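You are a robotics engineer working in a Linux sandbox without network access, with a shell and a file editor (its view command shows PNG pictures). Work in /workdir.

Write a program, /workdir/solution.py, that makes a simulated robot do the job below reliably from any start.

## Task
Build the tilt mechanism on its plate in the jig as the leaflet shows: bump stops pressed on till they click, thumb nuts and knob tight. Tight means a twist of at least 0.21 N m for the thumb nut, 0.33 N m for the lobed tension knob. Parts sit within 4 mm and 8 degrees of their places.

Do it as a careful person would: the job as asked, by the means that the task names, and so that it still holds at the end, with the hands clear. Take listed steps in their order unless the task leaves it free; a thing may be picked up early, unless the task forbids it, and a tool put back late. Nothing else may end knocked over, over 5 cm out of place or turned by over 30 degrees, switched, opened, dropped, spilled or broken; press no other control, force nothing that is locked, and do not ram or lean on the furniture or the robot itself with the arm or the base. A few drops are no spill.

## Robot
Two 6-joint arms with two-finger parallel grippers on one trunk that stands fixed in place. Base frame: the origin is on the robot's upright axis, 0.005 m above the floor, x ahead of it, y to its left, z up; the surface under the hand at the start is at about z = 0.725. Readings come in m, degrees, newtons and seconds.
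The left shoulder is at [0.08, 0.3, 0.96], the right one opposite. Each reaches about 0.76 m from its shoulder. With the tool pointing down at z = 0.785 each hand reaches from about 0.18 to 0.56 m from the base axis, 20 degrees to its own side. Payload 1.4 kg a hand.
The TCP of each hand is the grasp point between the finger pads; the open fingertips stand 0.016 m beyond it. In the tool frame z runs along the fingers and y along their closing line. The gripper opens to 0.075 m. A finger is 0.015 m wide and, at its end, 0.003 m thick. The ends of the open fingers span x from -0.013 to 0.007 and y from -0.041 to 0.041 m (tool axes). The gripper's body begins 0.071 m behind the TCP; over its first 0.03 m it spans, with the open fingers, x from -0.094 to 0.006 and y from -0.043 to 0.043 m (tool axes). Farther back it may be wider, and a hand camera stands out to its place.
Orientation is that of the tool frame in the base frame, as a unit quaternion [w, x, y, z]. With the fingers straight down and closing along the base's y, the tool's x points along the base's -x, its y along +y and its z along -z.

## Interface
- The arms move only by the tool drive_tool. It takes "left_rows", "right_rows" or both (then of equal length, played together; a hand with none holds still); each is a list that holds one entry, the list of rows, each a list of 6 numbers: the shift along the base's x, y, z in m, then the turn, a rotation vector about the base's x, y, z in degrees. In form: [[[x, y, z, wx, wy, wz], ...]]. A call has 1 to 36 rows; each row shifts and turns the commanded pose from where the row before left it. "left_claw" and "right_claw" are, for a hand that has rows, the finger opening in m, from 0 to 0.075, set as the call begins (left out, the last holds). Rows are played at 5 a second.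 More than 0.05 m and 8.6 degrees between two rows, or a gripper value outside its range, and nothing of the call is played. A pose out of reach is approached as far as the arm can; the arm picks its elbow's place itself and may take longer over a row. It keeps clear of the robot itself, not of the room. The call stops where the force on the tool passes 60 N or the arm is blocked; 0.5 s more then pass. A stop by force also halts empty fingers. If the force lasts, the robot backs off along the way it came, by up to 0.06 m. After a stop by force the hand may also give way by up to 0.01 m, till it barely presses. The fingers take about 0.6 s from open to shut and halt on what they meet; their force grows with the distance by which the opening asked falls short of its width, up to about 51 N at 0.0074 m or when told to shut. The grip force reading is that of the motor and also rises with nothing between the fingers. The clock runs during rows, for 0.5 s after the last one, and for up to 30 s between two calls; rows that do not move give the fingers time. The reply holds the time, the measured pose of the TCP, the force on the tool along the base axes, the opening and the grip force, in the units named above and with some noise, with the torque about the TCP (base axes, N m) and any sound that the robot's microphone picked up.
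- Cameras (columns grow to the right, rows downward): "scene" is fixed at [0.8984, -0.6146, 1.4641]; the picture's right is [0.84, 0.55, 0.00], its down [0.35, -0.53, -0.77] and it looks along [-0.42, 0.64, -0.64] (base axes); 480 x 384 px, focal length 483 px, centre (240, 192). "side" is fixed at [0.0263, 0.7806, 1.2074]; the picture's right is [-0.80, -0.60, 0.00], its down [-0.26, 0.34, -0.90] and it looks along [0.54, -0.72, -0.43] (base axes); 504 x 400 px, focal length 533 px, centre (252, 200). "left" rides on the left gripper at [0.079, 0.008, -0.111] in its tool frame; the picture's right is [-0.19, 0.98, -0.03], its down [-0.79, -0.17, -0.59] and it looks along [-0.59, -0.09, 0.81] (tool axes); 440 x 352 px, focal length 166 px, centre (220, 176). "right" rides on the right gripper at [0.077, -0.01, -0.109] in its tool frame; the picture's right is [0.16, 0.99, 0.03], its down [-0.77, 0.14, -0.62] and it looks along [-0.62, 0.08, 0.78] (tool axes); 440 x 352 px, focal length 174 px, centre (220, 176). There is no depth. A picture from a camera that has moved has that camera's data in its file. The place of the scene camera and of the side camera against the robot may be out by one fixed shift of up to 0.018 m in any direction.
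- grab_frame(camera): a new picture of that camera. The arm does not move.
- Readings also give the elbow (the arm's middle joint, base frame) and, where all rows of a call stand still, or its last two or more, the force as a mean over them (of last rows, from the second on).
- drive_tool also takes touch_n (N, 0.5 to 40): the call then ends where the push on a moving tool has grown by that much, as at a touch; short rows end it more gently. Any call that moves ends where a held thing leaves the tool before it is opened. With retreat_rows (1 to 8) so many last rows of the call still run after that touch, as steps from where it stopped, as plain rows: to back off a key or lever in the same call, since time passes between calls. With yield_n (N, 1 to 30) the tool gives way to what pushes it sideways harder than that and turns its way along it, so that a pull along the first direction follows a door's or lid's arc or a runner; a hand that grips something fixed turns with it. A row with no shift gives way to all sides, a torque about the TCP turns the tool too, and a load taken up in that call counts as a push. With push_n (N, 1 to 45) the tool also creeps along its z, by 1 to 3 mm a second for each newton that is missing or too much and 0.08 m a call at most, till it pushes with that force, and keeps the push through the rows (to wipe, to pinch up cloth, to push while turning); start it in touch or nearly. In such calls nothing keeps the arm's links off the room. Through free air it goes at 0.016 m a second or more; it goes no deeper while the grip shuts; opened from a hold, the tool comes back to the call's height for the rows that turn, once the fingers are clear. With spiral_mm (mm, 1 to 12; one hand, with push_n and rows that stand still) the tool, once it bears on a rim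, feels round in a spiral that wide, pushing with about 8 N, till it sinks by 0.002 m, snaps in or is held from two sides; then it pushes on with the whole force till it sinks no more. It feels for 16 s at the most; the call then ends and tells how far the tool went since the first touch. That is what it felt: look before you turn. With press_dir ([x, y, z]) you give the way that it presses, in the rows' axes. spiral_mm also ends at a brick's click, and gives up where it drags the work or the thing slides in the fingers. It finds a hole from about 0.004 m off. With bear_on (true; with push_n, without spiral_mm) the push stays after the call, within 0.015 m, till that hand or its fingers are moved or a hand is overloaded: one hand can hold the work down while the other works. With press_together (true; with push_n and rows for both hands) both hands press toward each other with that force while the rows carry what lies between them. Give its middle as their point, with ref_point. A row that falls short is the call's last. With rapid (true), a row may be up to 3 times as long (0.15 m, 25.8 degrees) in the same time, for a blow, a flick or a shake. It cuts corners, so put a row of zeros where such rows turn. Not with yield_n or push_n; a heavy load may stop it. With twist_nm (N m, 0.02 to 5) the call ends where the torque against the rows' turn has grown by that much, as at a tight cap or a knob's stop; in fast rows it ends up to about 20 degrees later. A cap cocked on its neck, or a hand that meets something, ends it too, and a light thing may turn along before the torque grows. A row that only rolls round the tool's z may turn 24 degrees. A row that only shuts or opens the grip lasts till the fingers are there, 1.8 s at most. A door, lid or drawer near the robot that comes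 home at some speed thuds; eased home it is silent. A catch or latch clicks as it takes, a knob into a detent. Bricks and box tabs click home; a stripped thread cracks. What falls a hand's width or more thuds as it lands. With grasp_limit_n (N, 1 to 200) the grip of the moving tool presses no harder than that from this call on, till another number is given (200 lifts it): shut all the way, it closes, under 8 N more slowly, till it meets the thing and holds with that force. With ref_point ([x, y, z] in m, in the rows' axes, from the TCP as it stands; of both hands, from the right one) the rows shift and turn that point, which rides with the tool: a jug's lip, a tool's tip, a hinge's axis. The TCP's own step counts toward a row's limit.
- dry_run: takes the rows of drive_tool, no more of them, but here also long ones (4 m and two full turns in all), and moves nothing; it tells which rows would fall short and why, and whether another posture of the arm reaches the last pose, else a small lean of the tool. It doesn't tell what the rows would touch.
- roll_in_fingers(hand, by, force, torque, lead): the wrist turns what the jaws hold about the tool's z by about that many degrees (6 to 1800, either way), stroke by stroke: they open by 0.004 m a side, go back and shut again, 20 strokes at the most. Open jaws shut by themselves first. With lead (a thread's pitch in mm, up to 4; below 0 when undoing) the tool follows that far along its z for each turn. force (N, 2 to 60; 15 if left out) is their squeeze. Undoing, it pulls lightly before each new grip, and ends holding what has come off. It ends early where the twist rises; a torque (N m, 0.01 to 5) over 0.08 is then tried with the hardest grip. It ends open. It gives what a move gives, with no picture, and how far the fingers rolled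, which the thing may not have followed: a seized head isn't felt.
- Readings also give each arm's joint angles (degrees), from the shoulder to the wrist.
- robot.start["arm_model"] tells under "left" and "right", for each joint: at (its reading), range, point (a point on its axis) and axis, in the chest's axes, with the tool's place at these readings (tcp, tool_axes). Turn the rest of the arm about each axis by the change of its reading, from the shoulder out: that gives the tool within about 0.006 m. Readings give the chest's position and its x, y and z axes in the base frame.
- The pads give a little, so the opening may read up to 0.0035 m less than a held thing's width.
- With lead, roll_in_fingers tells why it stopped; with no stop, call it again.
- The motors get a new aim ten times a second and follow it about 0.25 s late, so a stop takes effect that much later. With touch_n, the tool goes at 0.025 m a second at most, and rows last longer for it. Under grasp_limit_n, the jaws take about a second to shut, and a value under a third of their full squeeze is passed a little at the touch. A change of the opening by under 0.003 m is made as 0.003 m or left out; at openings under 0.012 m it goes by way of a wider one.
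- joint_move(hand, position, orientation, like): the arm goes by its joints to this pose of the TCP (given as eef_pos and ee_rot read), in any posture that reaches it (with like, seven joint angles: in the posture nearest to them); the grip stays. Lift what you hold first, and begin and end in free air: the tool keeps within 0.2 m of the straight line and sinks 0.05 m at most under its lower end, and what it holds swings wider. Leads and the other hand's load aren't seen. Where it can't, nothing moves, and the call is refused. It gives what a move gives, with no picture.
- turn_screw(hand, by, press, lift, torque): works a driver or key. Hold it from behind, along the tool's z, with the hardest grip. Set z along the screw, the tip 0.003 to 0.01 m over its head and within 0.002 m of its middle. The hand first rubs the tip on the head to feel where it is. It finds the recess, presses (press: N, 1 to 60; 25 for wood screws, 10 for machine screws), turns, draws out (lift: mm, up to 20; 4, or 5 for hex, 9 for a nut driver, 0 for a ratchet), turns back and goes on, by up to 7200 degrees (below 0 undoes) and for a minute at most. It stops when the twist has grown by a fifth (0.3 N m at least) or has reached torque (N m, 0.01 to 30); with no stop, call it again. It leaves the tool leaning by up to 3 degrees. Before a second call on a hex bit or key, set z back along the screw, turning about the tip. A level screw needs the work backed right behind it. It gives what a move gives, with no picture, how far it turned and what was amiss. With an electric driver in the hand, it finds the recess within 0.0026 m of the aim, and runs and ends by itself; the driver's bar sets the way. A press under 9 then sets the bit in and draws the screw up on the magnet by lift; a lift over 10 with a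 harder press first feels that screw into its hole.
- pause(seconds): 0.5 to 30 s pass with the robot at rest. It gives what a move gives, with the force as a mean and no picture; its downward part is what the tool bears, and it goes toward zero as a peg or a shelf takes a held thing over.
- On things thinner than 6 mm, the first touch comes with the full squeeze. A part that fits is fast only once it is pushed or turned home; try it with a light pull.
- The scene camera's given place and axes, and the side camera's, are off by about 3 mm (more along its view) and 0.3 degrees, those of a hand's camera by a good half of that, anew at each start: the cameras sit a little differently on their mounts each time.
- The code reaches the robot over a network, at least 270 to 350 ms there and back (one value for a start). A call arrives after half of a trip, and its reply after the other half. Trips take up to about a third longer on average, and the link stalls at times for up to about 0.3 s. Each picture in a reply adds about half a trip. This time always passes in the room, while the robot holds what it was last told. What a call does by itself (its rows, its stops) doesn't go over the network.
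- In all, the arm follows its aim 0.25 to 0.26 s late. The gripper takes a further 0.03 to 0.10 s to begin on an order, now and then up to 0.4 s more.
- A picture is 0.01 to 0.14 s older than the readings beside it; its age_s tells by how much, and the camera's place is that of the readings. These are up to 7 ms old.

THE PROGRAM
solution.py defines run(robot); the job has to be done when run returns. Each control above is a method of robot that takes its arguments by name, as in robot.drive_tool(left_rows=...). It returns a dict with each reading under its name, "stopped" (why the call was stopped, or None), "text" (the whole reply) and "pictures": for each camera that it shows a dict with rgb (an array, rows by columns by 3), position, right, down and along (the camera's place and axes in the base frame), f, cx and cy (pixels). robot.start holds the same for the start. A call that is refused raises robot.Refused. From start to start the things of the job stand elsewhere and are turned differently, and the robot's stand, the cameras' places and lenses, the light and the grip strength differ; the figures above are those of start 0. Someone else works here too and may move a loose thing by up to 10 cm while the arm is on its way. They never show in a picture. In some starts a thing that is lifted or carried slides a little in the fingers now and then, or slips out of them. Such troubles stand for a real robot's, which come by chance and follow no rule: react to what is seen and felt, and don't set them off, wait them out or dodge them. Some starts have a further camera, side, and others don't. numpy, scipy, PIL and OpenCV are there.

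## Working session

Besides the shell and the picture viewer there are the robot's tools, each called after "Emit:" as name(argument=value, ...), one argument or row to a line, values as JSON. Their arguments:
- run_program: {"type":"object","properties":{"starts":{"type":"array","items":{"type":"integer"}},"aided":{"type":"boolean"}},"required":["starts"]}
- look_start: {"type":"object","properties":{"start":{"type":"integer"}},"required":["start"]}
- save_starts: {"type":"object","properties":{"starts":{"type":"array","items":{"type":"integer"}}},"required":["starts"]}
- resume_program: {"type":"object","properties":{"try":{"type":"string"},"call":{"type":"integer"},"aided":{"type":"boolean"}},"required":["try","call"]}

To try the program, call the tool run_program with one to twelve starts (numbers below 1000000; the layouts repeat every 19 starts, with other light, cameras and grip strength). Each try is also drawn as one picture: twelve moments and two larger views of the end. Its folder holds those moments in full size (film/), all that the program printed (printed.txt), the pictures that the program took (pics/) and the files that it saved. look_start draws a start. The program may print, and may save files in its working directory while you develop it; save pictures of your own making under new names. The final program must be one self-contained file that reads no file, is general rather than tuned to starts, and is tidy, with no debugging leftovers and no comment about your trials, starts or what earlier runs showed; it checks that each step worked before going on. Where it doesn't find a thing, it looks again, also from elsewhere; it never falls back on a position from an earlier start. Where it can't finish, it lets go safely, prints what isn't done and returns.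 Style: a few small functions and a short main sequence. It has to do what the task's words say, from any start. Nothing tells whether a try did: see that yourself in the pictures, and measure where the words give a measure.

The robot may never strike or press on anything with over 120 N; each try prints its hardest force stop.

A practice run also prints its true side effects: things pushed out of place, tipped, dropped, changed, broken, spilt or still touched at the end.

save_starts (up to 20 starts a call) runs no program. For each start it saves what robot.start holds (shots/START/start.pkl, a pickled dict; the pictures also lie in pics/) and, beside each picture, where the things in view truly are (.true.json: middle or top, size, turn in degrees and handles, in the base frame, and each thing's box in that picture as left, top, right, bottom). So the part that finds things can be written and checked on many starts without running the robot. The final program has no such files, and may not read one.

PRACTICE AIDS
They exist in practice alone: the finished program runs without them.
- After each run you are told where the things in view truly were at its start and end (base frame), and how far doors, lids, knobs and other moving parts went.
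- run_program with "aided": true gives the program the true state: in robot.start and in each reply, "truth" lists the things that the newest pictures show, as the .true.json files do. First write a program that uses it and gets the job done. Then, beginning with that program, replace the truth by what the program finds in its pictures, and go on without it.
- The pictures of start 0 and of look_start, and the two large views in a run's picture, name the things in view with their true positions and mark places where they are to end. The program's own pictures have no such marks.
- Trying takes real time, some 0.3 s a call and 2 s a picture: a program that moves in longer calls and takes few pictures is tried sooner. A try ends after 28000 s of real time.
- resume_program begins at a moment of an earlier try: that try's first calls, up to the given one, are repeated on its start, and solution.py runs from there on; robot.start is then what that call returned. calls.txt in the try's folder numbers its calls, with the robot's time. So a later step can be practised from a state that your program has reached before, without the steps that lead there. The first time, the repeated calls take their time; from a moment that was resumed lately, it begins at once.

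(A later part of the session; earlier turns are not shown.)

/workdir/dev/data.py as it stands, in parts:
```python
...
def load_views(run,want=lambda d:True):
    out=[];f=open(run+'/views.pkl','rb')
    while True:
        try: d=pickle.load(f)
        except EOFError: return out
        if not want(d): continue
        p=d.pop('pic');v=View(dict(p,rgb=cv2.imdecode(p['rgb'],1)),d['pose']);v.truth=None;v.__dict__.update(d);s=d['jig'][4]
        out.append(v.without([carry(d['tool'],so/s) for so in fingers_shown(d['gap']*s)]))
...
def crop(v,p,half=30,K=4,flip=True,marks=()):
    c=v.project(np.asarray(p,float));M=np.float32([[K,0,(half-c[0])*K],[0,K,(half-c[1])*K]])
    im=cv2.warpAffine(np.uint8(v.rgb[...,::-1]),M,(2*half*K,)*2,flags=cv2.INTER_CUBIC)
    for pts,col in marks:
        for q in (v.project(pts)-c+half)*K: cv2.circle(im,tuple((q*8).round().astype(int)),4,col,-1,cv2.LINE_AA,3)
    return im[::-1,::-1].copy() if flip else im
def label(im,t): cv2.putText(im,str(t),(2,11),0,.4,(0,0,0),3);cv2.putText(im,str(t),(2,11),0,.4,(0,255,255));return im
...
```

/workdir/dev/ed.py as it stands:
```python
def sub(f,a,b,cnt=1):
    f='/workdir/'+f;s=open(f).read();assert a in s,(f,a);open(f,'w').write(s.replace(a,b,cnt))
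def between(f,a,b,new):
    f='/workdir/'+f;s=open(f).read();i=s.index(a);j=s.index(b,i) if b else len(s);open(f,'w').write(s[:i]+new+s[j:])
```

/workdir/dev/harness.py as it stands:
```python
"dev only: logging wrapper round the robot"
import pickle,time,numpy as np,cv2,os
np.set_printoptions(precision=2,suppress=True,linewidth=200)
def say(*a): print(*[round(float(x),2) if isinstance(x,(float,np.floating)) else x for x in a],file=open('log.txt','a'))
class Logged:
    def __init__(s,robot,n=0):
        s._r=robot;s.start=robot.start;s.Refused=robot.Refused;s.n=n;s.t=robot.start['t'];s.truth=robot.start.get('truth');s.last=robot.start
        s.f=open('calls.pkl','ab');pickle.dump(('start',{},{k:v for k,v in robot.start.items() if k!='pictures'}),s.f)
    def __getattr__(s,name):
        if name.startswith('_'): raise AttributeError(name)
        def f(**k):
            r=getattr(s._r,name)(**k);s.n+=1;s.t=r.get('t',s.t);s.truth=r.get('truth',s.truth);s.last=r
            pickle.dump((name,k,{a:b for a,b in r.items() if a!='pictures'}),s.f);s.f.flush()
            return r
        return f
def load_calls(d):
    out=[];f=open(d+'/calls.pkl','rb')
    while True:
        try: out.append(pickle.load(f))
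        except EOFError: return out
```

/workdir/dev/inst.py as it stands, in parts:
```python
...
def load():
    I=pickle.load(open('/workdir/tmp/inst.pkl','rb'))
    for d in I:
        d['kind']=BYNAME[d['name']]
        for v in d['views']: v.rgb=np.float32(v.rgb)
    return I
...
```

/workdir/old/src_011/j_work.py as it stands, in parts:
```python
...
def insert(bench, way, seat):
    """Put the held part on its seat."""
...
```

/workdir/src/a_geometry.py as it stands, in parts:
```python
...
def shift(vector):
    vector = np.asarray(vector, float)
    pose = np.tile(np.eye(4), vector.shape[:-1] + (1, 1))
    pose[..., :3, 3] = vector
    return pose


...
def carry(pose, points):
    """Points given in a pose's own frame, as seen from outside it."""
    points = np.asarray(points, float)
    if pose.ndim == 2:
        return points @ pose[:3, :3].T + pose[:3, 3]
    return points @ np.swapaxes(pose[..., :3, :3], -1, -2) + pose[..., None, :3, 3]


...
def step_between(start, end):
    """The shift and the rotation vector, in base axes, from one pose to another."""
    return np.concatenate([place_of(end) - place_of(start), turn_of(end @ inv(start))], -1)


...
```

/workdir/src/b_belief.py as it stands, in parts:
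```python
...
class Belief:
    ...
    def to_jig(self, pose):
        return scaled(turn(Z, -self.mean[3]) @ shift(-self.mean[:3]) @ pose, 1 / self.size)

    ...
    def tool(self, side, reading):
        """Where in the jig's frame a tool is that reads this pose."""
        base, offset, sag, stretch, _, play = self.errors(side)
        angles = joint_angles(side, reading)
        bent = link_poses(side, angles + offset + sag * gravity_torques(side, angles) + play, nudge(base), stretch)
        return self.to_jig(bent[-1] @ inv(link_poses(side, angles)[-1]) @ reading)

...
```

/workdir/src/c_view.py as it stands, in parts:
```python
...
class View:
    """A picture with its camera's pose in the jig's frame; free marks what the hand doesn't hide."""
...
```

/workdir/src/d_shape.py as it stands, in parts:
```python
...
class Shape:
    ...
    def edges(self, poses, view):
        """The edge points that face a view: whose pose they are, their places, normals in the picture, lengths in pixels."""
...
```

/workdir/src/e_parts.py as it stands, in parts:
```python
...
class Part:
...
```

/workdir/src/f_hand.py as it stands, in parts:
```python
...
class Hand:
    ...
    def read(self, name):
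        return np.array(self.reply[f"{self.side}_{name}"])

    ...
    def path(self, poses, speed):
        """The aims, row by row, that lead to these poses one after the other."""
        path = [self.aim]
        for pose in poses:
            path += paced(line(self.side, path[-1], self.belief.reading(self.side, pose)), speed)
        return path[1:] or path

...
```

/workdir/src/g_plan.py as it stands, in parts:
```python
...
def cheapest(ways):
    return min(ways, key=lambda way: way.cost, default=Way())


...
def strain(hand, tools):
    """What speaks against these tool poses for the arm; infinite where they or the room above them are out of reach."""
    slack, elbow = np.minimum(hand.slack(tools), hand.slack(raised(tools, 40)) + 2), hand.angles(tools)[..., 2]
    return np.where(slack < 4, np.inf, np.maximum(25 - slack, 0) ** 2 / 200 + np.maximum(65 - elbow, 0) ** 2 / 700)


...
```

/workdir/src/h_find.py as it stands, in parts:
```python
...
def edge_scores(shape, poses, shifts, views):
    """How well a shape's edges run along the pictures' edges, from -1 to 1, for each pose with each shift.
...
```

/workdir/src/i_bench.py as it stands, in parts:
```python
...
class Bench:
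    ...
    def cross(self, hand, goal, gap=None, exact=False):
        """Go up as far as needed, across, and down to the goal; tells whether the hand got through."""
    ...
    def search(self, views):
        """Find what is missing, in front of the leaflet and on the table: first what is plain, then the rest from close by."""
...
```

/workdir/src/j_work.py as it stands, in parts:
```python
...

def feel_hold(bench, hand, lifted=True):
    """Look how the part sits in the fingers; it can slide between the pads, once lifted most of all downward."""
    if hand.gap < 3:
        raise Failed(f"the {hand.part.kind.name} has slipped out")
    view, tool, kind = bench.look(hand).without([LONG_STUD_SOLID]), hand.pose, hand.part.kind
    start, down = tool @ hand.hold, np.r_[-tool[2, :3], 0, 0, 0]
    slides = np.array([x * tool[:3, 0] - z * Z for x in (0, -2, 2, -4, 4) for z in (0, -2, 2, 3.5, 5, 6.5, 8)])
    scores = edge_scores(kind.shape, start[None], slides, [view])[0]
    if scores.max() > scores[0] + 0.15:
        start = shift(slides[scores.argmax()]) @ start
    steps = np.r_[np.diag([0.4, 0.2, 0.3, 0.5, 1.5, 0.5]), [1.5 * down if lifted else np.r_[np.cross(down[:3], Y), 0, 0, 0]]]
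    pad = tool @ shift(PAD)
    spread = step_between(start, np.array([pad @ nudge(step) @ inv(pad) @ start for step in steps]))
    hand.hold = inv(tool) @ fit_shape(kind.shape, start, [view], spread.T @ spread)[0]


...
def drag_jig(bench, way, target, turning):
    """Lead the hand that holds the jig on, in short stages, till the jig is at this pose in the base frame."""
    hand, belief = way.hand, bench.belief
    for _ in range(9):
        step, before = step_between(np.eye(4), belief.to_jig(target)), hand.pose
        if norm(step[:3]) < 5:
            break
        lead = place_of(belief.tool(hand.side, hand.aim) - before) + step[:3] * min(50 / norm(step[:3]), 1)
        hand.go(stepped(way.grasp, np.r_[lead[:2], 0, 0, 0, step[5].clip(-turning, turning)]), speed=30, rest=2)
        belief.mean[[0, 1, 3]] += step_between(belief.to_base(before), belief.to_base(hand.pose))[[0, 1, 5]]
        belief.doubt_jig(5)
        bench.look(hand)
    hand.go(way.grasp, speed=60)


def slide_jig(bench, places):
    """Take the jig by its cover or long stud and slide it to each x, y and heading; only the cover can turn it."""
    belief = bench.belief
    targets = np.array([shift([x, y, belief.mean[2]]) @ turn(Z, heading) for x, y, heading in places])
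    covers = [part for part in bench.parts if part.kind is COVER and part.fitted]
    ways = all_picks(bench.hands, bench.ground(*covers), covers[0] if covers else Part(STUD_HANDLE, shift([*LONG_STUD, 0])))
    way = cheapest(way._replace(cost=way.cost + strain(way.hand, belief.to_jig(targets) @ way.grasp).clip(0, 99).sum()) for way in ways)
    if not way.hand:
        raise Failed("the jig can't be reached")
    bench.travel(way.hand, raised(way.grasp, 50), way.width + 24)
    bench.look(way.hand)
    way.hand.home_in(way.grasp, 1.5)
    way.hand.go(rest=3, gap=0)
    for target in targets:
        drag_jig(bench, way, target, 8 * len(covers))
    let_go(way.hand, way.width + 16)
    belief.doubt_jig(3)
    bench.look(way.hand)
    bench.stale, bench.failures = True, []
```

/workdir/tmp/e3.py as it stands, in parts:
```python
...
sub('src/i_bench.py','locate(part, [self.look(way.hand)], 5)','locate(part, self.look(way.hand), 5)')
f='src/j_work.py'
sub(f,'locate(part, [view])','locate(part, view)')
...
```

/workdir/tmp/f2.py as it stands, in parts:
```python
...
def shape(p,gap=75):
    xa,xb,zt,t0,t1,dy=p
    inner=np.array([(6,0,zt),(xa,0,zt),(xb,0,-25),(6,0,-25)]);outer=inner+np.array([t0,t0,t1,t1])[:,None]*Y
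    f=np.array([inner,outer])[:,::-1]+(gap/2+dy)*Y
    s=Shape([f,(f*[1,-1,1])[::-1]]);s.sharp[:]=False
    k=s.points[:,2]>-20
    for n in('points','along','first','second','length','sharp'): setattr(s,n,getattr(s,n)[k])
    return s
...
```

```bash
cd /workdir && python3 - <<'E'
import sys,pickle,glob,numpy as np
for r in sorted(glob.glob('runs/016_*')):
    f=open(r+'/views.pkl','rb');o=[];last=-99
    while True:
        try: d=pickle.load(f)
        except EOFError: break
        if 'slide_jig' in d['tag']:
            if d['n']-last>12: o.append('\n   ')
            o.append('%d,%d,%d'%tuple(d['jig'][[0,1,3]].round()));last=d['n']
    print(r[5:],' '.join(o))
E
n=$(grep -n "> return_jig" runs/016_start25/log.txt | awk '{print $2}' | head -1); grep -A40 "> return_jig" runs/016_start25/log.txt | sed -E 's/ +/ /g' | cut -c1-170 | head -32
```

```text
016_start19 
    536,88,5 534,82,5 476,46,10 432,17,13 419,6,13 418,4,13 388,-9,15 388,-8,15 389,-6,15 391,-4,16 390,-5,15
016_start22 
    509,38,-2 507,33,-2 472,15,-2 419,-3,1 419,-5,1 419,-6,1 389,-6,-1 389,-5,-1 390,-4,-1 392,-2,0 391,-3,0 
    392,-1,0 396,5,0 440,11,-3 491,27,-6 492,27,-6 492,29,-6 492,30,-6 494,44,-6 494,43,-6 493,42,-6 491,39,-6
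016_start23 
    505,9,0 503,13,1 450,7,-4 399,1,-11 401,-1,-12 
    400,-1,-12 426,-4,-11 469,-2,-12 491,5,-12 490,5,-12 490,6,-12 489,6,-12 487,2,-13
016_start25 
    521,11,4 519,11,3 482,5,0 427,-1,-6 395,-3,-10 397,-5,-10 
    397,-4,-10 400,0,-10 458,-3,-12 493,-5,-14 493,-3,-14 494,-1,-14 501,12,-14 497,7,-15
016_start26 
    493,-119,-7 476,-100,-7 445,-66,-7 417,-29,-7 399,-6,-7 396,-1,-7 398,-4,-7 
    399,-3,-7 411,-19,-8 432,-54,-9 457,-94,-9 472,-115,-9 469,-112,-9
016_start27 
    500,-49,-6 475,-32,-8 434,-12,-12 399,2,-16 401,0,-16 
    401,1,-16 436,-19,-11 473,-39,-7 485,-47,-8 484,-47,-8
016_start29 
    552,31,4 522,27,5 475,16,6 434,4,7 396,-3,6 397,-1,7 
    407,2,6 440,9,2 486,21,1 532,31,2 530,28,1
016_start30 
    503,79,1 479,57,1 438,26,3 394,-3,8 396,-1,8 
    396,-2,8 423,22,5 454,51,2 481,74,1 483,77,1 481,74,1
016_start32 
    543,-93,1 540,-88,1 488,-58,-3 447,-33,-6 404,-11,-9 382,-2,-10 382,-1,-10 382,-1,-10 366,4,-10 366,3,-11 371,0,-11 373,0,-11 400,-5,-11 399,-5,-10 399,-5,-10 398,-4,-10 397,-5,-10 
    396,-6,-10 418,-23,-7 448,-42,-3 489,-70,-3 526,-94,-3 524,-91,-2
016_start37 
    496,-45,1 478,-32,0 438,-9,-1 403,4,-2 403,4,-2 403,3,-2 396,2,-2 398,2,-2 
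    399,0,-3 426,-13,0 472,-38,0 472,-39,0 487,-48,1 487,-48,2 485,-46,2 484,-45,2 483,-45,2 476,-46,1 477,-45,1
1056 2666 > return_jig 
1056 2666 > slide_jig ((501.85 10.35 3.61))
1057 2673 r cross 26r [ -47.2 -450.6 192.7] err [ 0.9 0.2 -1.2 0.3 -0. 0.5] F [-2. 2. -1.] gap 71.7 
1058 2678 l glide 20r [ -2.2 33.2 106.4] err [-2.7 -0.4 -2.4 -0.3 -0.4 -0. ] F [ 0. 0. -0.] gap 61.8 
1059 2678 look 147 [ 0.29 0.05 -0.2 0. -0.02 0.07]
1060 2681 l glide 12r [ 1.4 32.5 61.5] err [ 0.9 -1.1 2.6 -0.1 -0.3 -0.2] F [ 1. -1. -0.] gap 61.8 
1061 2684 l glide 7r [ 1.1 32.5 60.6] err [ 0.6 -1.1 1.7 0.1 -0.1 -0.2] F [-7. 4. 1.] gap 61.8 
1062 2686 l glide 7r [ 1. 34. 59.2] err [ 0.5 0.4 0.3 -0.1 -0.1 0.1] F [ 2. -0. -0.] gap 61.8 
1063 2688 l go 4r [ 0.4 33.7 59. ] err [-0.1 0.1 0.1 -0.1 -0.1 0.1] F [-0. 0. -0.] gap 36.5 
1063 2688 > drag_jig Way(left c0.2 w38 at[ 1. 34. 59.] lean-12 hd72) [501.9 10.3 748.2] t0.0 8
1064 2691 l go 13r [ 7.9 37.4 63. ] err [-40.1 -12. 4.2 -1.3 6.7 -5.9] F [-10. 3. 2.] gap 37.0 
1065 2691 look 91 [ 5.82 -1.86 -0.03 -0.08 0. 1.77]
1066 2695 l go 12r [59.6 40.7 58.2] err [-29.1 -18.2 -0.6 -2.3 3.3 -7. ] F [-9. 2. -1.] gap 37.0 
1067 2695 look 154 [-4.29 1.98 1.01 -0.32 -0.15 0.85]
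1068 2698 l go 12r [38.6 38.6 61.2] err [-31.6 -36.9 2.4 -5.5 3.5 -6.4] F [-5. -4. 6.] gap 37.0 
1069 2698 look 113 [ 2.14 -0.49 -2.16 -0.1 0.18 1.45]
1070 2701 l go 8r [ 1.5 35.2 59.5] err [-33.6 -54.3 0.6 -7.9 3.8 -4.4] F [-6. -8. 6.] gap 36.7 
1071 2701 look 114 [ 0.2 0.76 -0.81 -0.09 0.06 -0.2 ]
1072 2704 l go 7r [ 1.8 35.8 59.1] err [-37.6 -67.6 0.2 -9.3 3.8 -5. ] F [ -7. -11. 4.] gap 36.5 
1073 2704 look 113 [ 0.34 1.03 -0.75 -0.13 0.14 -0.41]
1074 2707 l go 7r [ 5.8 48.5 59.7] err [-37.5 -66. 0.9 -9.7 2.7 -5.2] F [ -2. -12. 2.] gap 36.3 
1075 2707 look 105 [ 0.58 -0.05 -1.23 -0.07 0.13 -0.05]
1076 2710 l go 8r [-1. 29.3 60.1] err [-1.5 -4.3 1.3 -1.7 0.8 0.7] F [11. -2. -2.] gap 36.5 
1076 2710 > let_go left 54
1077 2711 l go 1r [-1.1 28. 60.7] err [-0.2 -1.3 1.5 -0.3 0.3 -0. ] F [-10. 3. 0.] gap 36.5 
1078 2712 l go 3r [-0.9 28.3 59.3] err [ 0. -1. 0. -0.3 0.3 -0. ] F [ 1. -1. 0.] gap 62.1 
1079 2715 l land 9r [-11.6 27.9 66.5] err [-10.7 -1.4 -18.6 0.4 3.2 -0.1] F [ 8. -3. -2.] gap 62.1 
1080 2717 l go 1r [-13.6 28.6 67.5] err [-12.6 -0.7 -32.7 0.5 3.6 -0. ] F [ 1. -0. -1.] gap 76.5 
1081 2717 look 113 [ 3.17 6.87 -3.35 -0.08 0.19 0.74]
1081 2717 > clear_hands 
1082 2721 l cross 16r [-331.5 356.6 191.9] err [ 0.8 -3.3 -2.1 0.2 -0.2 0. ] F [3. 1. 0.] gap 76.5 
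```

```bash
cd /workdir && python3 - <<'E'
import sys;sys.path[:0]=['dev','src']
from harness import *
C=load_calls('runs/016_start25')
for i in range(1073,1083):
    n,k,r=C[i]
    if n=='drive_tool':
        rows=np.array(k.get('left_rows',[[[0]*6]])[0]);print(i,len(rows),(rows.sum(0)*[1e3,1e3,1e3,1,1,1]).round(1),np.array(r['left_eef_pos'])*1e3,r['left_joint angles'],r['left_force'],r['left_ft_torque'],[l for l in r['text'].split('\n') if not l.startswith(('left','right','t:','chest'))])
E
ls runs/016_start25 runs/016_start25/film | tr '\n' ' '
```

```text
1074 7 [ 3.1 11.8 -0.2 -0.1 -0.   0. ] [511.8  37.  809.4] [18.8, 81.4, 0.0, 17.7, 83.5, 67.6, 76.3] [-2.5, -12.3, 2.2] [-0.26, -1.05, 0.23] []
1076 8 [ -8.9 -64.8  33.   -2.5  -7.3  -8. ] [508.3  33.4 809.3] [21.6, 74.7, 0.0, 28.0, 77.8, 75.6, 77.5] [11.2, -2.2, -2.0] [-0.44, -0.16, 0.21] []
1077 1 [-3.2 -3.4 -1.5 -1.4  1.5  0.7] [507.7  32.2 809.7] [21.7, 75.7, 0.0, 26.2, 79.0, 75.3, 77.5] [-9.6, 3.2, 0.5] [-0.63, -0.72, 0.32] []
1078 3 [ 0.  0.  0. -0.  0. -0.] [508.   32.5 808.3] [21.6, 75.5, 0.0, 26.9, 78.4, 75.2, 77.5] [1.1, -0.9, 0.5] [-0.05, 0.03, -0.01] []
1079 9 [-12.7   5.3   8.9   1.5   3.8  -0. ] [497.5  34.8 814.9] [21.9, 76.9, 0.0, 22.7, 84.1, 75.5, 77.7] [8.1, -2.6, -1.9] [-0.02, -0.06, -0.03] []
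1080 1 [-8.   3.2 -0.3  0.8  2.1 -0. ] [495.8  35.9 815.7] [21.8, 76.5, 0.0, 23.4, 84.3, 75.5, 77.7] [0.8, -0.1, -1.0] [-0.16, -0.26, 0.0] []
1082 16 [-211.9  390.6  119.5   12.6  -16.3  -27.6] [276.2 430.  934.8] [-30.2, 4.3, 0.0, 110.1, 63.5, 90.6, -2.7] [3.4, 1.4, 0.4] [-0.03, -0.02, 0.05] []
runs/016_start25: calls.pkl calls.txt ck_pulled.pkl ck_s0.pkl ck_s1.pkl ck_s10.pkl ck_s11.pkl ck_s12.pkl ck_s13.pkl ck_s14.pkl ck_s15.pkl ck_s16.pkl ck_s17.pkl ck_s18.pkl ck_s2.pkl ck_s3.pkl ck_s4.pkl ck_s5.pkl ck_s6.pkl ck_s7.pkl ck_s8.pkl ck_s9.pkl ck_survey.pkl fe_199.pkl fe_54.pkl film film.png log.txt pics printed.txt solution.py views.pkl  runs/016_start25/film: 00_0s.png 01_50s.png 02_149s.png 03_233s.png 04_372s.png 05_596s.png 06_911s.png 07_1126s.png 08_1401s.png 09_1723s.png 10_2235s.png 11_2722s.png 
```

```bash
cd /workdir && python3 - <<'E'
import sys,re,glob;sys.path[:0]=['dev','src']
from harness import *
for r in ('22','23','25','27','32','29'):
    d='runs/016_start'+r;C=load_calls(d);L=open(d+'/log.txt').read();L=L[L.index('> return_jig'):]
    a=int(re.search(r'(\d+) +\d+ +> drag_jig (.*?)\)',L)[1]);b=int(re.search(r'(\d+) +\d+ +> let_go',L)[1]);print(r,re.search(r'drag_jig (.*?\))',L)[1])
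    for i in range(a,b+5):
        n,k,q=C[i]
        if n=='drive_tool':
            s='left' if 'left_rows' in k else 'right'
            if i<a+8 or i>b+2: print('  ',i,np.delete(q[s+'_joint angles'],2),q[s+'_force'],q[s+'_ft_torque'])
E
```

```text
22  Way(left c0.2 w38 at[-0. 32. 59.] lean4 hd60)
   1160 [34.9 43.5 87.2 49.  92.4 96.4] [-3.6, 2.5, 1.3] [-0.25, -0.33, 0.09]
   1161 [32.  48.8 77.9 57.3 87.6 89.9] [-10.9, -0.6, 0.3] [-0.31, -0.86, 0.35]
   1163 [27.9 56.7 63.6 62.8 86.8 83.2] [-11.5, -1.2, 0.4] [-0.54, -1.01, 0.01]
   1165 [23.3 66.  45.8 69.  86.4 78. ] [-8.0, -2.7, -2.2] [-0.74, -0.5, -0.3]
   1167 [23.1 65.1 47.5 67.7 86.1 78.1] [-8.3, -4.7, -0.7] [-0.37, -0.61, -0.16]
   1182 [23.2 59.5 52.  67.4 90.3 79.8] [-11.6, 4.2, -0.3] [0.0, -0.12, 0.07]
   1183 [23.4 59.2 50.1 70.1 90.4 79.9] [-2.3, 0.6, -1.9] [-0.01, 0.0, -0.03]
23  Way(left c0.1 w38 at[ 0. 33. 59.] lean-8 hd72)
   1658 [30.  45.2 84.9 48.3 83.7 89.4] [2.3, -0.1, -0.4] [0.17, 0.15, -0.01]
   1659 [27.9 51.7 73.6 55.  81.7 89.9] [-7.5, 0.7, -1.1] [-0.4, -0.34, -0.43]
   1661 [25.1 63.1 52.  66.1 81.  86.4] [-9.2, 0.4, -1.0] [-0.8, -0.8, -0.42]
   1663 [23.3 69.1 40.4 71.6 80.5 85. ] [-9.3, -0.6, -1.5] [-0.63, -0.91, -0.12]
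   1665 [23.2 66.9 44.7 68.4 80.1 85.2] [2.3, -5.7, -1.0] [-0.05, 0.12, -0.46]
   1674 [24.1 66.3 39.9 73.7 82.1 84.2] [-10.5, 4.3, 0.5] [-0.02, -0.04, -0.01]
   1675 [24.2 66.1 37.1 76.5 82.1 84.3] [-9.5, 4.7, -0.6] [0.0, -0.05, -0.01]
25  Way(left c0.2 w38 at[ 1. 34. 59.] lean-12 hd72)
   1063 [28.7 44.5 86.3 47.2 76.9 87.6] [-0.3, 0.1, -0.1] [0.17, 0.22, -0.05]
   1064 [27.  50.3 75.7 58.1 74.2 87.8] [-10.5, 3.1, 1.8] [-0.66, -0.84, -0.03]
   1066 [24.2 60.4 57.5 63.7 74.3 84.3] [-9.3, 1.6, -1.1] [-0.76, -0.72, -0.25]
   1068 [22.  80.4 18.1 83.7 71.3 80.7] [-5.2, -4.4, 5.5] [-0.32, -1.17, -0.08]
   1070 [21.2 81.4 17.2 84.2 69.1 79.4] [-5.9, -7.9, 5.5] [-0.22, -0.85, 0.02]
   1079 [21.9 76.9 22.7 84.1 75.5 77.7] [8.1, -2.6, -1.9] [-0.02, -0.06, -0.03]
   1080 [21.8 76.5 23.4 84.3 75.5 77.7] [0.8, -0.1, -1.0] [-0.16, -0.26, 0.0]
27  Way(right c0.2 w38 at[-1. 30. 59.] lean16 hd72)
   1231 [42.1 48.8 75.3 41.6 87.2 -8.4] [-6.8, -6.1, -0.1] [-0.03, -0.13, 0.04]
   1232 [ 37.6  53.   67.3  47.7  84.4 -19.4] [-4.7, 0.3, 0.2] [-0.37, -0.31, -0.31]
   1234 [ 33.4  58.2  57.4  53.7  82.7 -27.5] [-5.4, 0.9, -0.3] [-0.4, -0.49, -0.02]
   1236 [ 31.9  59.8  54.4  54.9  82.5 -27.8] [-3.9, 0.3, -1.0] [-0.31, -0.25, -0.22]
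   1238 [ 32.1  58.8  56.3  53.4  82.8 -27.1] [5.6, 3.7, 1.3] [0.11, 0.44, 0.35]
   1241 [ 32.4  57.5  53.4  57.5  82.9 -27. ] [10.1, 5.7, -0.3] [0.02, 0.02, 0.05]
   1242 [ 32.1  57.5  51.2  60.3  82.9 -27.1] [-2.6, -1.8, -2.0] [0.04, -0.02, -0.03]
32  Way(right c0.3 w38 at[-3. 31. 59.] lean20 hd12)
   1610 [ 46.3  45.5  83.1  36.1 104.4  45.3] [-0.7, -0.5, -0.3] [0.31, -0.09, 0.05]
   1611 [41.7 46.5 81.5 35.4 98.1 33.3] [-2.0, 2.8, 1.8] [-0.48, 0.12, -0.28]
   1613 [37.7 49.5 76.  38.1 96.  25.8] [-8.2, 4.3, 1.5] [-0.88, -0.14, -0.4]
   1615 [32.2 53.9 67.9 41.7 94.2 20.2] [-8.0, 2.0, 2.0] [-0.6, -0.1, -0.28]
   1617 [27.8 59.2 58.  45.9 93.1 16.3] [-6.6, 2.0, 1.9] [-0.5, -0.01, -0.21]
   1622 [29.  54.4 62.2 43.8 95.9 18.3] [1.5, 1.8, 0.4] [-0.02, 0.04, -0.01]
   1623 [29.  53.9 60.4 46.5 96.  18.3] [0.2, 0.2, -1.7] [0.0, 0.01, -0.02]
29  Way(left c0.5 w38 at[-0. 36. 58.] lean28 hd-84)
   1319 [ 32.5  35.  103.6  21.   68.3 -39.9] [-0.7, -0.1, -0.4] [0.05, 0.11, 0.07]
   1320 [ 29.1  40.9  92.8  28.8  66.2 -46.8] [-6.6, 0.3, -0.5] [-0.13, -0.89, 0.1]
   1322 [ 24.9  48.4  79.   37.1  64.7 -52. ] [-6.3, -0.5, 0.5] [0.03, -0.57, -0.02]
   1324 [ 21.6  57.8  60.9  46.9  64.  -55.1] [-7.0, 0.6, 0.2] [-0.11, -0.64, -0.06]
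   1326 [ 21.7  57.7  61.1  46.8  63.9 -55.2] [11.8, -4.6, 0.0] [0.33, 0.44, 0.09]
   1329 [ 21.5  56.7  58.2  50.9  63.8 -55.3] [-7.1, 1.1, 0.3] [0.08, 0.01, 0.02]
   1330 [ 21.7  55.7  56.9  52.8  63.7 -55.3] [1.9, 0.0, -0.1] [-0.04, 0.0, -0.02]
```

```bash
cd /workdir && python3 - <<'E'
import sys;sys.path.insert(0,'dev')
from ed import *
sub('src/j_work.py','step[5].clip(-turning, turning)]','np.clip(1.5 * step[5], -turning, turning)]')
sub('src/j_work.py','''    way = cheapest(way._replace(cost=way.cost + strain(way.hand, belief.to_jig(targets) @ way.grasp).clip(0, 99).sum()) for way in ways)
''','''    ends = belief.to_jig(np.r_[targets, shift(45 * X) @ targets])
    way = cheapest(way._replace(cost=way.cost + strain(way.hand, ends @ way.grasp).clip(0, 99).sum()) for way in ways)
''')
sub('src/j_work.py','8 * len(covers)','13 * len(covers)')
E
dev/lg 016_start32 383 600 | grep -E "take|locate|FAILED|found bush|confirms bush|survey|aside|hold moved" | cut -c1-200
```

```text
 383 797 > take Way(left c0.2 w24 at[-52 158 24] lean-0 hd-94 ->[-95 -5 0] t0) bush[-52.2 158.2 10.9] t0 h86 s0.47
 386 804 < locate (0.60 [-51.7 158 -0.2] t1.0)
 391 812 hold moved [-3.7 0.1 5 0 0 0]
 392 816 > set_aside Way(left c0.2 w24 at[-52 158 24] lean-0 hd-94 ->[-95 -5 0] t0)
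 394 822 hold moved [0.3 -0.2 -0.6 0.1 0.9 0.1]
 402 836 < locate (0.36 [-96 7 12] t88.5)
 402 836 > take Way(right c2.4 w12 at[-88 -13 18] lean46 hd-250 ->[160 -335 1] t2) bush[-92.2 -3.3 12.3] t88 h-70 s0.36
 405 847 < locate (0.55 [-90 -1.6 5.6] t89.7)
 405 847 ! FAILED find_under the saddle bush lies otherwise than thought
 405 847 ! FAILED take the saddle bush lies otherwise than thought
 405 847 > take Way(right c1.2 w24 at[-75 5 18] lean-1 hd25 ->[-88 -43 6] t90) bush[-80 3 5.6] t90 h25 s0.55
 407 854 < locate (0.71 [-90 -2.6 6.2] t88.8)
 414 867 hold moved [-1.2 0.2 0.1 0.1 -0.5 0.1]
 415 870 > set_aside Way(right c1.2 w24 at[-75 5 18] lean-1 hd25 ->[-88 -43 6] t90)
 417 876 hold moved [0.1 0.2 1 0 0 0]
 424 887 < locate (0.65 [-88.4 -42.9 5.9] t89.4)
 424 887 > take Way(left c4.3 w24 at[-104 -26 16] lean56 hd-47 ->[-95 -6 1] t5) bush[-95.9 -34.8 6] t89 h133 s0.65
 427 900 < locate (0.53 [-102.2 -27.2 6] t90.5)
 427 900 ! FAILED find_under the saddle bush lies otherwise than thought
 427 900 ! FAILED take the saddle bush lies otherwise than thought
 427 900 > take Way(right c5.7 w24 at[-88 -44 18] lean46 hd-229 ->[145 -381 0] t4) bush[-95 -35.5 5.9] t90 h-49 s0.53
 430 912 < locate (0.52 [-88.6 -42.5 5.7] t89.4)
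 430 912 ! FAILED find_under the saddle bush lies otherwise than thought
 430 912 ! FAILED take the saddle bush lies otherwise than thought
 430 912 > survey 
 486 1026 < locate (0.32 [26 -85 36.2] t178.6)
 489 1029 < locate (0.32 [-93.7 -97.2 25.9] t90.9)
 492 1034 < locate (0.20 [46.7 36.7 25.7] t89.4)
 494 1037 < locate (0.19 [65.7 395.8 21.8] t92.1)
 494 1037 > survey 
 549 1155 < locate (0.30 [65.2 28.5 25.7] t90.1)
 552 1164 < locate (0.17 [15.9 -69.6 25.6] t89.3)
 554 1169 < locate (0.11 [49.6 385.7 21.2] t90.7)
 554 1169 found bush[-95.7 -34.9 5.5] t90 h132 s0.64
 554 1169 > take Way(left c7.0 w24 at[-104 -26 16] lean56 hd-48 ->[-95 -6 1] t6) bush[-95.7 -34.9 5.5] t90 h132 s0.64
 556 1175 < locate (0.54 [-102.5 -26.7 6] t90.4)
 556 1175 ! FAILED find_under the saddle bush lies otherwise than thought
 556 1175 ! FAILED take the saddle bush lies otherwise than thought
 556 1175 > take Way(right c8.2 w24 at[-88 -43 18] lean46 hd-229 ->[145 -381 0] t4) bush[-95.2 -35 5.9] t90 h-49 s0.54
 559 1188 < locate (0.51 [-88.6 -42.5 5.7] t89.2)
 559 1188 ! FAILED find_under the saddle bush lies otherwise than thought
 559 1188 ! FAILED take the saddle bush lies otherwise than thought
 559 1188 > take Way(right c4.6 w24 at[-102 -28 19] lean-28 hd-226 ->[159 -351 1] t7) bush[-96.3 -34.6 5.8] t89 h134 s0.51
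 561 1195 < locate (0.79 [-88.3 -43.1 5.9] t89.5)
 568 1208 hold moved [2 0.4 -0.1 -0.3 0.3 0.4]
 569 1211 > set_aside Way(right c4.6 w24 at[-102 -28 19] lean-28 hd-226 ->[159 -351 1] t7)
 571 1218 hold moved [0.1 -0.1 0.2 -0.2 0 0]
 578 1229 < locate (0.43 [165 -350.9 0.6] t0.3)
 578 1229 > take Way(right c0.0 w12 at[165 -351 25] lean-0 hd-61 ->[-30 4 4] t0) bush[165 -350.9 11.6] t0 h-151 s0.43
 580 1235 < locate (0.61 [166.7 -351.4 0.3] t1.3)
 585 1244 hold moved [-3.7 0 2 0.1 1.3 0]
 588 1255 hold moved [0.7 -0.3 -0.6 0.3 1.3 -0.2]
 600 1278 > take Way(left c0.4 w10 at[-45 296 28] lean-0 hd-0 ->[0 4 20] t9) pin[-40.2 295.6 18.7] t0 h-0 s0.75
```

```bash
cd /workdir && dev/lg 016_start32 386 402 | cut -c1-170; M=1 dev/cr 016_start32 h 40 4 391 394 585 588
```

```text
 386 804 look 141 [-1.08 -0.25 0.22 0.05 -0.06 -0.03]
 386 804 < locate (0.60 [-51.7 158 -0.2] t1.0)
 387 808 l glide 10r [-52.4 157.8 30] err [-0.5 -0.3 0.1 0 0 0.1] F [-3 1 -0] gap 47.9 
 388 808 look 114 [-0.46 0.16 -0.06 0.04 -0.02 0.11]
 389 811 l glide 7r [-51.4 158.8 24] err [0.6 0.8 0 -0.1 0 -0.4] F [2 -1 0] gap 47.9 
 390 812 l go 5r [-51.7 158.6 23.9] err [0.2 0.5 0 -0.1 0 -0.1] F [0 0 2] gap 22.7 
 391 812 look 119 [-0.45 0.58 0.07 0.01 -0.06 0.11]
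 391 812 hold moved [-3.7 0.1 5 0 0 0]
 392 816 l glide 11r [-52 159.5 48.2] err [-0.3 0.4 -0.9 -0.1 0.2 -0.1] F [2 -2 0] gap 22.7 part [-52.4 155.2 18.8] t0.4 
 392 816 > set_aside Way(left c0.2 w24 at[-52 158 24] lean-0 hd-94 ->[-95 -5 0] t0)
 393 822 l glide 24r [-100.5 -6.9 43] err [-1.7 -0.1 -1.3 -0.4 -0.1 -0.2] F [-1 0 1] gap 22.7 part [-96.6 -5.3 13.7] t0.4 
 394 822 look 151 [-0.62 -0.21 -0.27 0.18 -0.01 -0.08]
 394 822 hold moved [0.3 -0.2 -0.6 0.1 0.9 0.1]
 395 825 l glide 7r [-97.1 -8.1 34.3] err [1.9 -1.4 1.6 0 -0.3 0] F [0 0 -0] gap 22.7 part [-93 -6.4 5.6] t0.3 
 396 827 l glide 7r [-98.2 -7.7 32.1] err [0.8 -1 -0.6 -0.1 -0.1 0.2] F [1 -1 -0] gap 22.7 part [-94.2 -6 3.4] t0.2 
 397 829 l go 5r [-99.5 -6.8 27] err [-0.5 -0.1 0.8 -0.2 0 0.2] F [-2 1 1] gap 22.7 part [-95.5 -5.2 -1.7] t0.2 
 397 829 > let_go left 24
 398 830 l go 1r [-99.3 -6.8 27.1] err [0.2 0 1.1 0 -0.1 0] F [1 -1 0] gap 22.7 
 399 832 l go 3r [-99.8 -6.7 26.2] err [-0.3 0.1 0.2 0 -0.1 0] F [0 0 -1] gap 32.2 
 400 834 l land 9r [-100.4 -5.8 50.8] err [-0.9 1 -1.2 0.2 0.3 -0.1] F [-1 2 1] gap 32.2 
 401 836 l go 1r [-100.1 -5.2 64.7] err [-0.6 1.6 -2.3 0.1 0.2 0] F [-1 1 -0] gap 47.9 
 402 836 look 156 [-0.19 -0.42 -0.06 0.12 0.01 0.02]
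 402 836 < locate (0.36 [-96 7 12] t88.5)
 402 836 < move_part True
 402 836 > move_part bush[-92.2 -3.3 12.3] t88 h-70 s0.36 Seat(saddle bush [-30 4 4])
 402 836 < plan (Way(right c2.4 w12 at[-88 -13 18] lean46 hd-250 ->[160 -335 1] t2) False)
 402 836 > take Way(right c2.4 w12 at[-88 -13 18] lean46 hd-250 ->[160 -335 1] t2) bush[-92.2 -3.3 12.3] t88 h-70 s0.36
```

View /workdir/tmp/a.png

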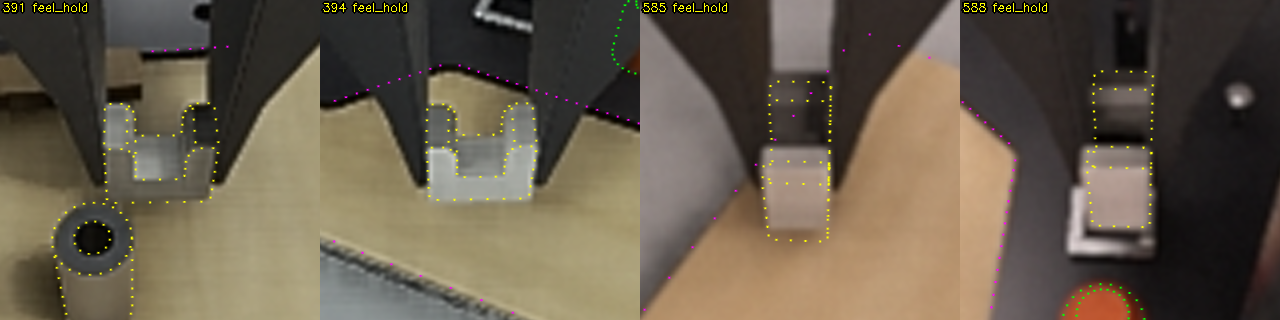

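```bash
cd /workdir && python3 - <<'E'
import glob,re,numpy as np,collections
O=collections.defaultdict(list);n=0
for f in sorted(glob.glob('runs/01[56]_*/log.txt')):
    first=False
    for l in open(f):
        if re.search('> take ',l): first=True;k=re.findall(r'(\w+)\[[^\]]*\] t\d+ h',l)[0];lean=re.search(r'lean(\S+)',l)[1]
        if 'hold moved' in l:
            d=np.array(re.search(r'\[(.*)\]',l)[1].split(),float);n+=1
            if np.hypot(d[0],d[2])>2.6: O[first].append('%s@%s %s l%s %.1f,%.1f'%(f[14:].split('/')[0],l.split()[0],k,lean,d[0],d[2]))
            first=False
print(n)
for k,L in O.items(): print('not lifted' if k else 'lifted',len(L),' | '.join(L))
E
```

```text
982
lifted 22 12@273 stop l4 3.8,-1.9 | 2@83 nut l16 -4.2,-0.6 | 34@68 stop l44 -2.0,5.2 | 35@166 nut l-0 -1.9,6.0 | 35@219 bush l52 -2.5,1.6 | 5@518 sleeve l-0 -3.8,2.9 | 19@121 spring l52 -3.4,0.2 | 19@702 sleeve l-0 -0.1,3.4 | 19@1261 cover l4 -4.0,-1.0 | 19@1301 cover l4 2.0,2.1 | 19@1336 nut l-4 -0.2,7.8 | 22@1031 spring l-0 -4.0,-2.9 | 23@952 nut l8 -5.0,5.1 | 23@981 nut l8 -2.6,0.8 | 23@1252 nut l-4 4.1,-3.4 | 23@1277 nut l-4 2.0,2.4 | 25@228 stop l-8 -4.2,4.1 | 25@313 bush l32 -2.7,1.6 | 26@554 sleeve l-0 -3.6,3.5 | 30@116 stop l24 0.0,5.5 | 32@1253 spring l-0 -3.6,0.4 | 37@421 sleeve l-0 -4.2,0.5
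not lifted 16 12@934 nut l-0 -4.4,3.3 | 9@148 nut l-0 0.5,3.5 | 9@425 bush l-1 -2.7,2.0 | 19@118 spring l52 3.2,0.1 | 19@557 spring l-0 4.8,6.6 | 22@1027 spring l-0 0.8,8.1 | 23@82 nut l20 4.3,0.0 | 23@1502 spring l-0 -3.9,6.6 | 25@924 spring l24 -4.0,2.0 | 27@87 stop l-0 -3.0,2.1 | 27@150 stop l-40 -0.3,2.6 | 29@79 stop l-1 0.3,5.0 | 32@391 bush l-0 -3.7,5.0 | 32@585 bush l-0 -3.7,2.0 | 32@632 spring l-0 -4.2,6.5 | 32@910 nut l-0 -4.3,3.4
```

```bash
cd /workdir && python3 - <<'E'
import sys;sys.path.insert(0,'dev')
from ed import *
between('src/j_work.py','    start, down = tool @ hand.hold','    pad = tool @ shift(PAD)','''    slide = -tool[2, :3] if lifted else np.cross(tool[2, :3], Y) * 0.6
    starts = tool @ shift(np.outer(np.r_[0, -4:9], slide)) @ hand.hold
    scores = edge_scores(kind.shape, starts, np.zeros((1, 3)), [view])[:, 0]
    start = starts[scores.argmax() * (scores.max() > scores[0] + 0.15)]
    steps = np.r_[np.diag([0.4, 0.2, 0.3, 0.5, 1.5, 0.5]), [np.r_[1.5 * slide, 0, 0, 0]]]
''')
sub('src/j_work.py','np.r_[0, -4:9]','np.r_[0, -5:9]')
sub('src/j_work.py','it can slide between the pads, once lifted most of all downward.','it can slide between the pads: sideways, or once lifted downward.')
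E
cat > tmp/fh.py <<'E'
import sys,re;sys.path[:0]=['dev','src']
from data import *
import j_work
out=[];ims=[]
for r in sorted(glob.glob('runs/016_*')):
    for v in load_views(r,lambda d:d['tag'].endswith('feel_hold')):
        lifted='take' not in v.tag;kind=BYNAME[v.part]
        h=type('H',(),dict(gap=v.gap,pose=v.tool,hold=v.hold,part=Part(kind,None)))();B=type('B',(),dict(look=lambda s,h:v))()
        j_work.feel_hold(B,h,lifted);d=step_between(v.hold,h.hold)
        if norm(d[:3])>2.4 and kind is not COVER:
            ims.append(label(crop(v,carry(v.tool@v.hold,kind.middle),30,3,marks=[(carry(v.tool@h.hold,kind.shape.edges(np.eye(4)[None],View(dict(rgb=v.pixels,f=1,cx=0,cy=0),inv(v.tool@h.hold)@v.pose))[1]),(0,255,255))]),'%s@%d %s %.1f,%.1f'%(r[14:],v.n,'L'*lifted,d[0],d[2])))
print(len(ims))
ims+=[0*ims[0]]*(-len(ims)%7);cv2.imwrite('tmp/a.png',np.vstack([np.hstack(ims[i:i+7]) for i in range(0,len(ims),7)]))
E
python3 tmp/fh.py
```

```text
19
```

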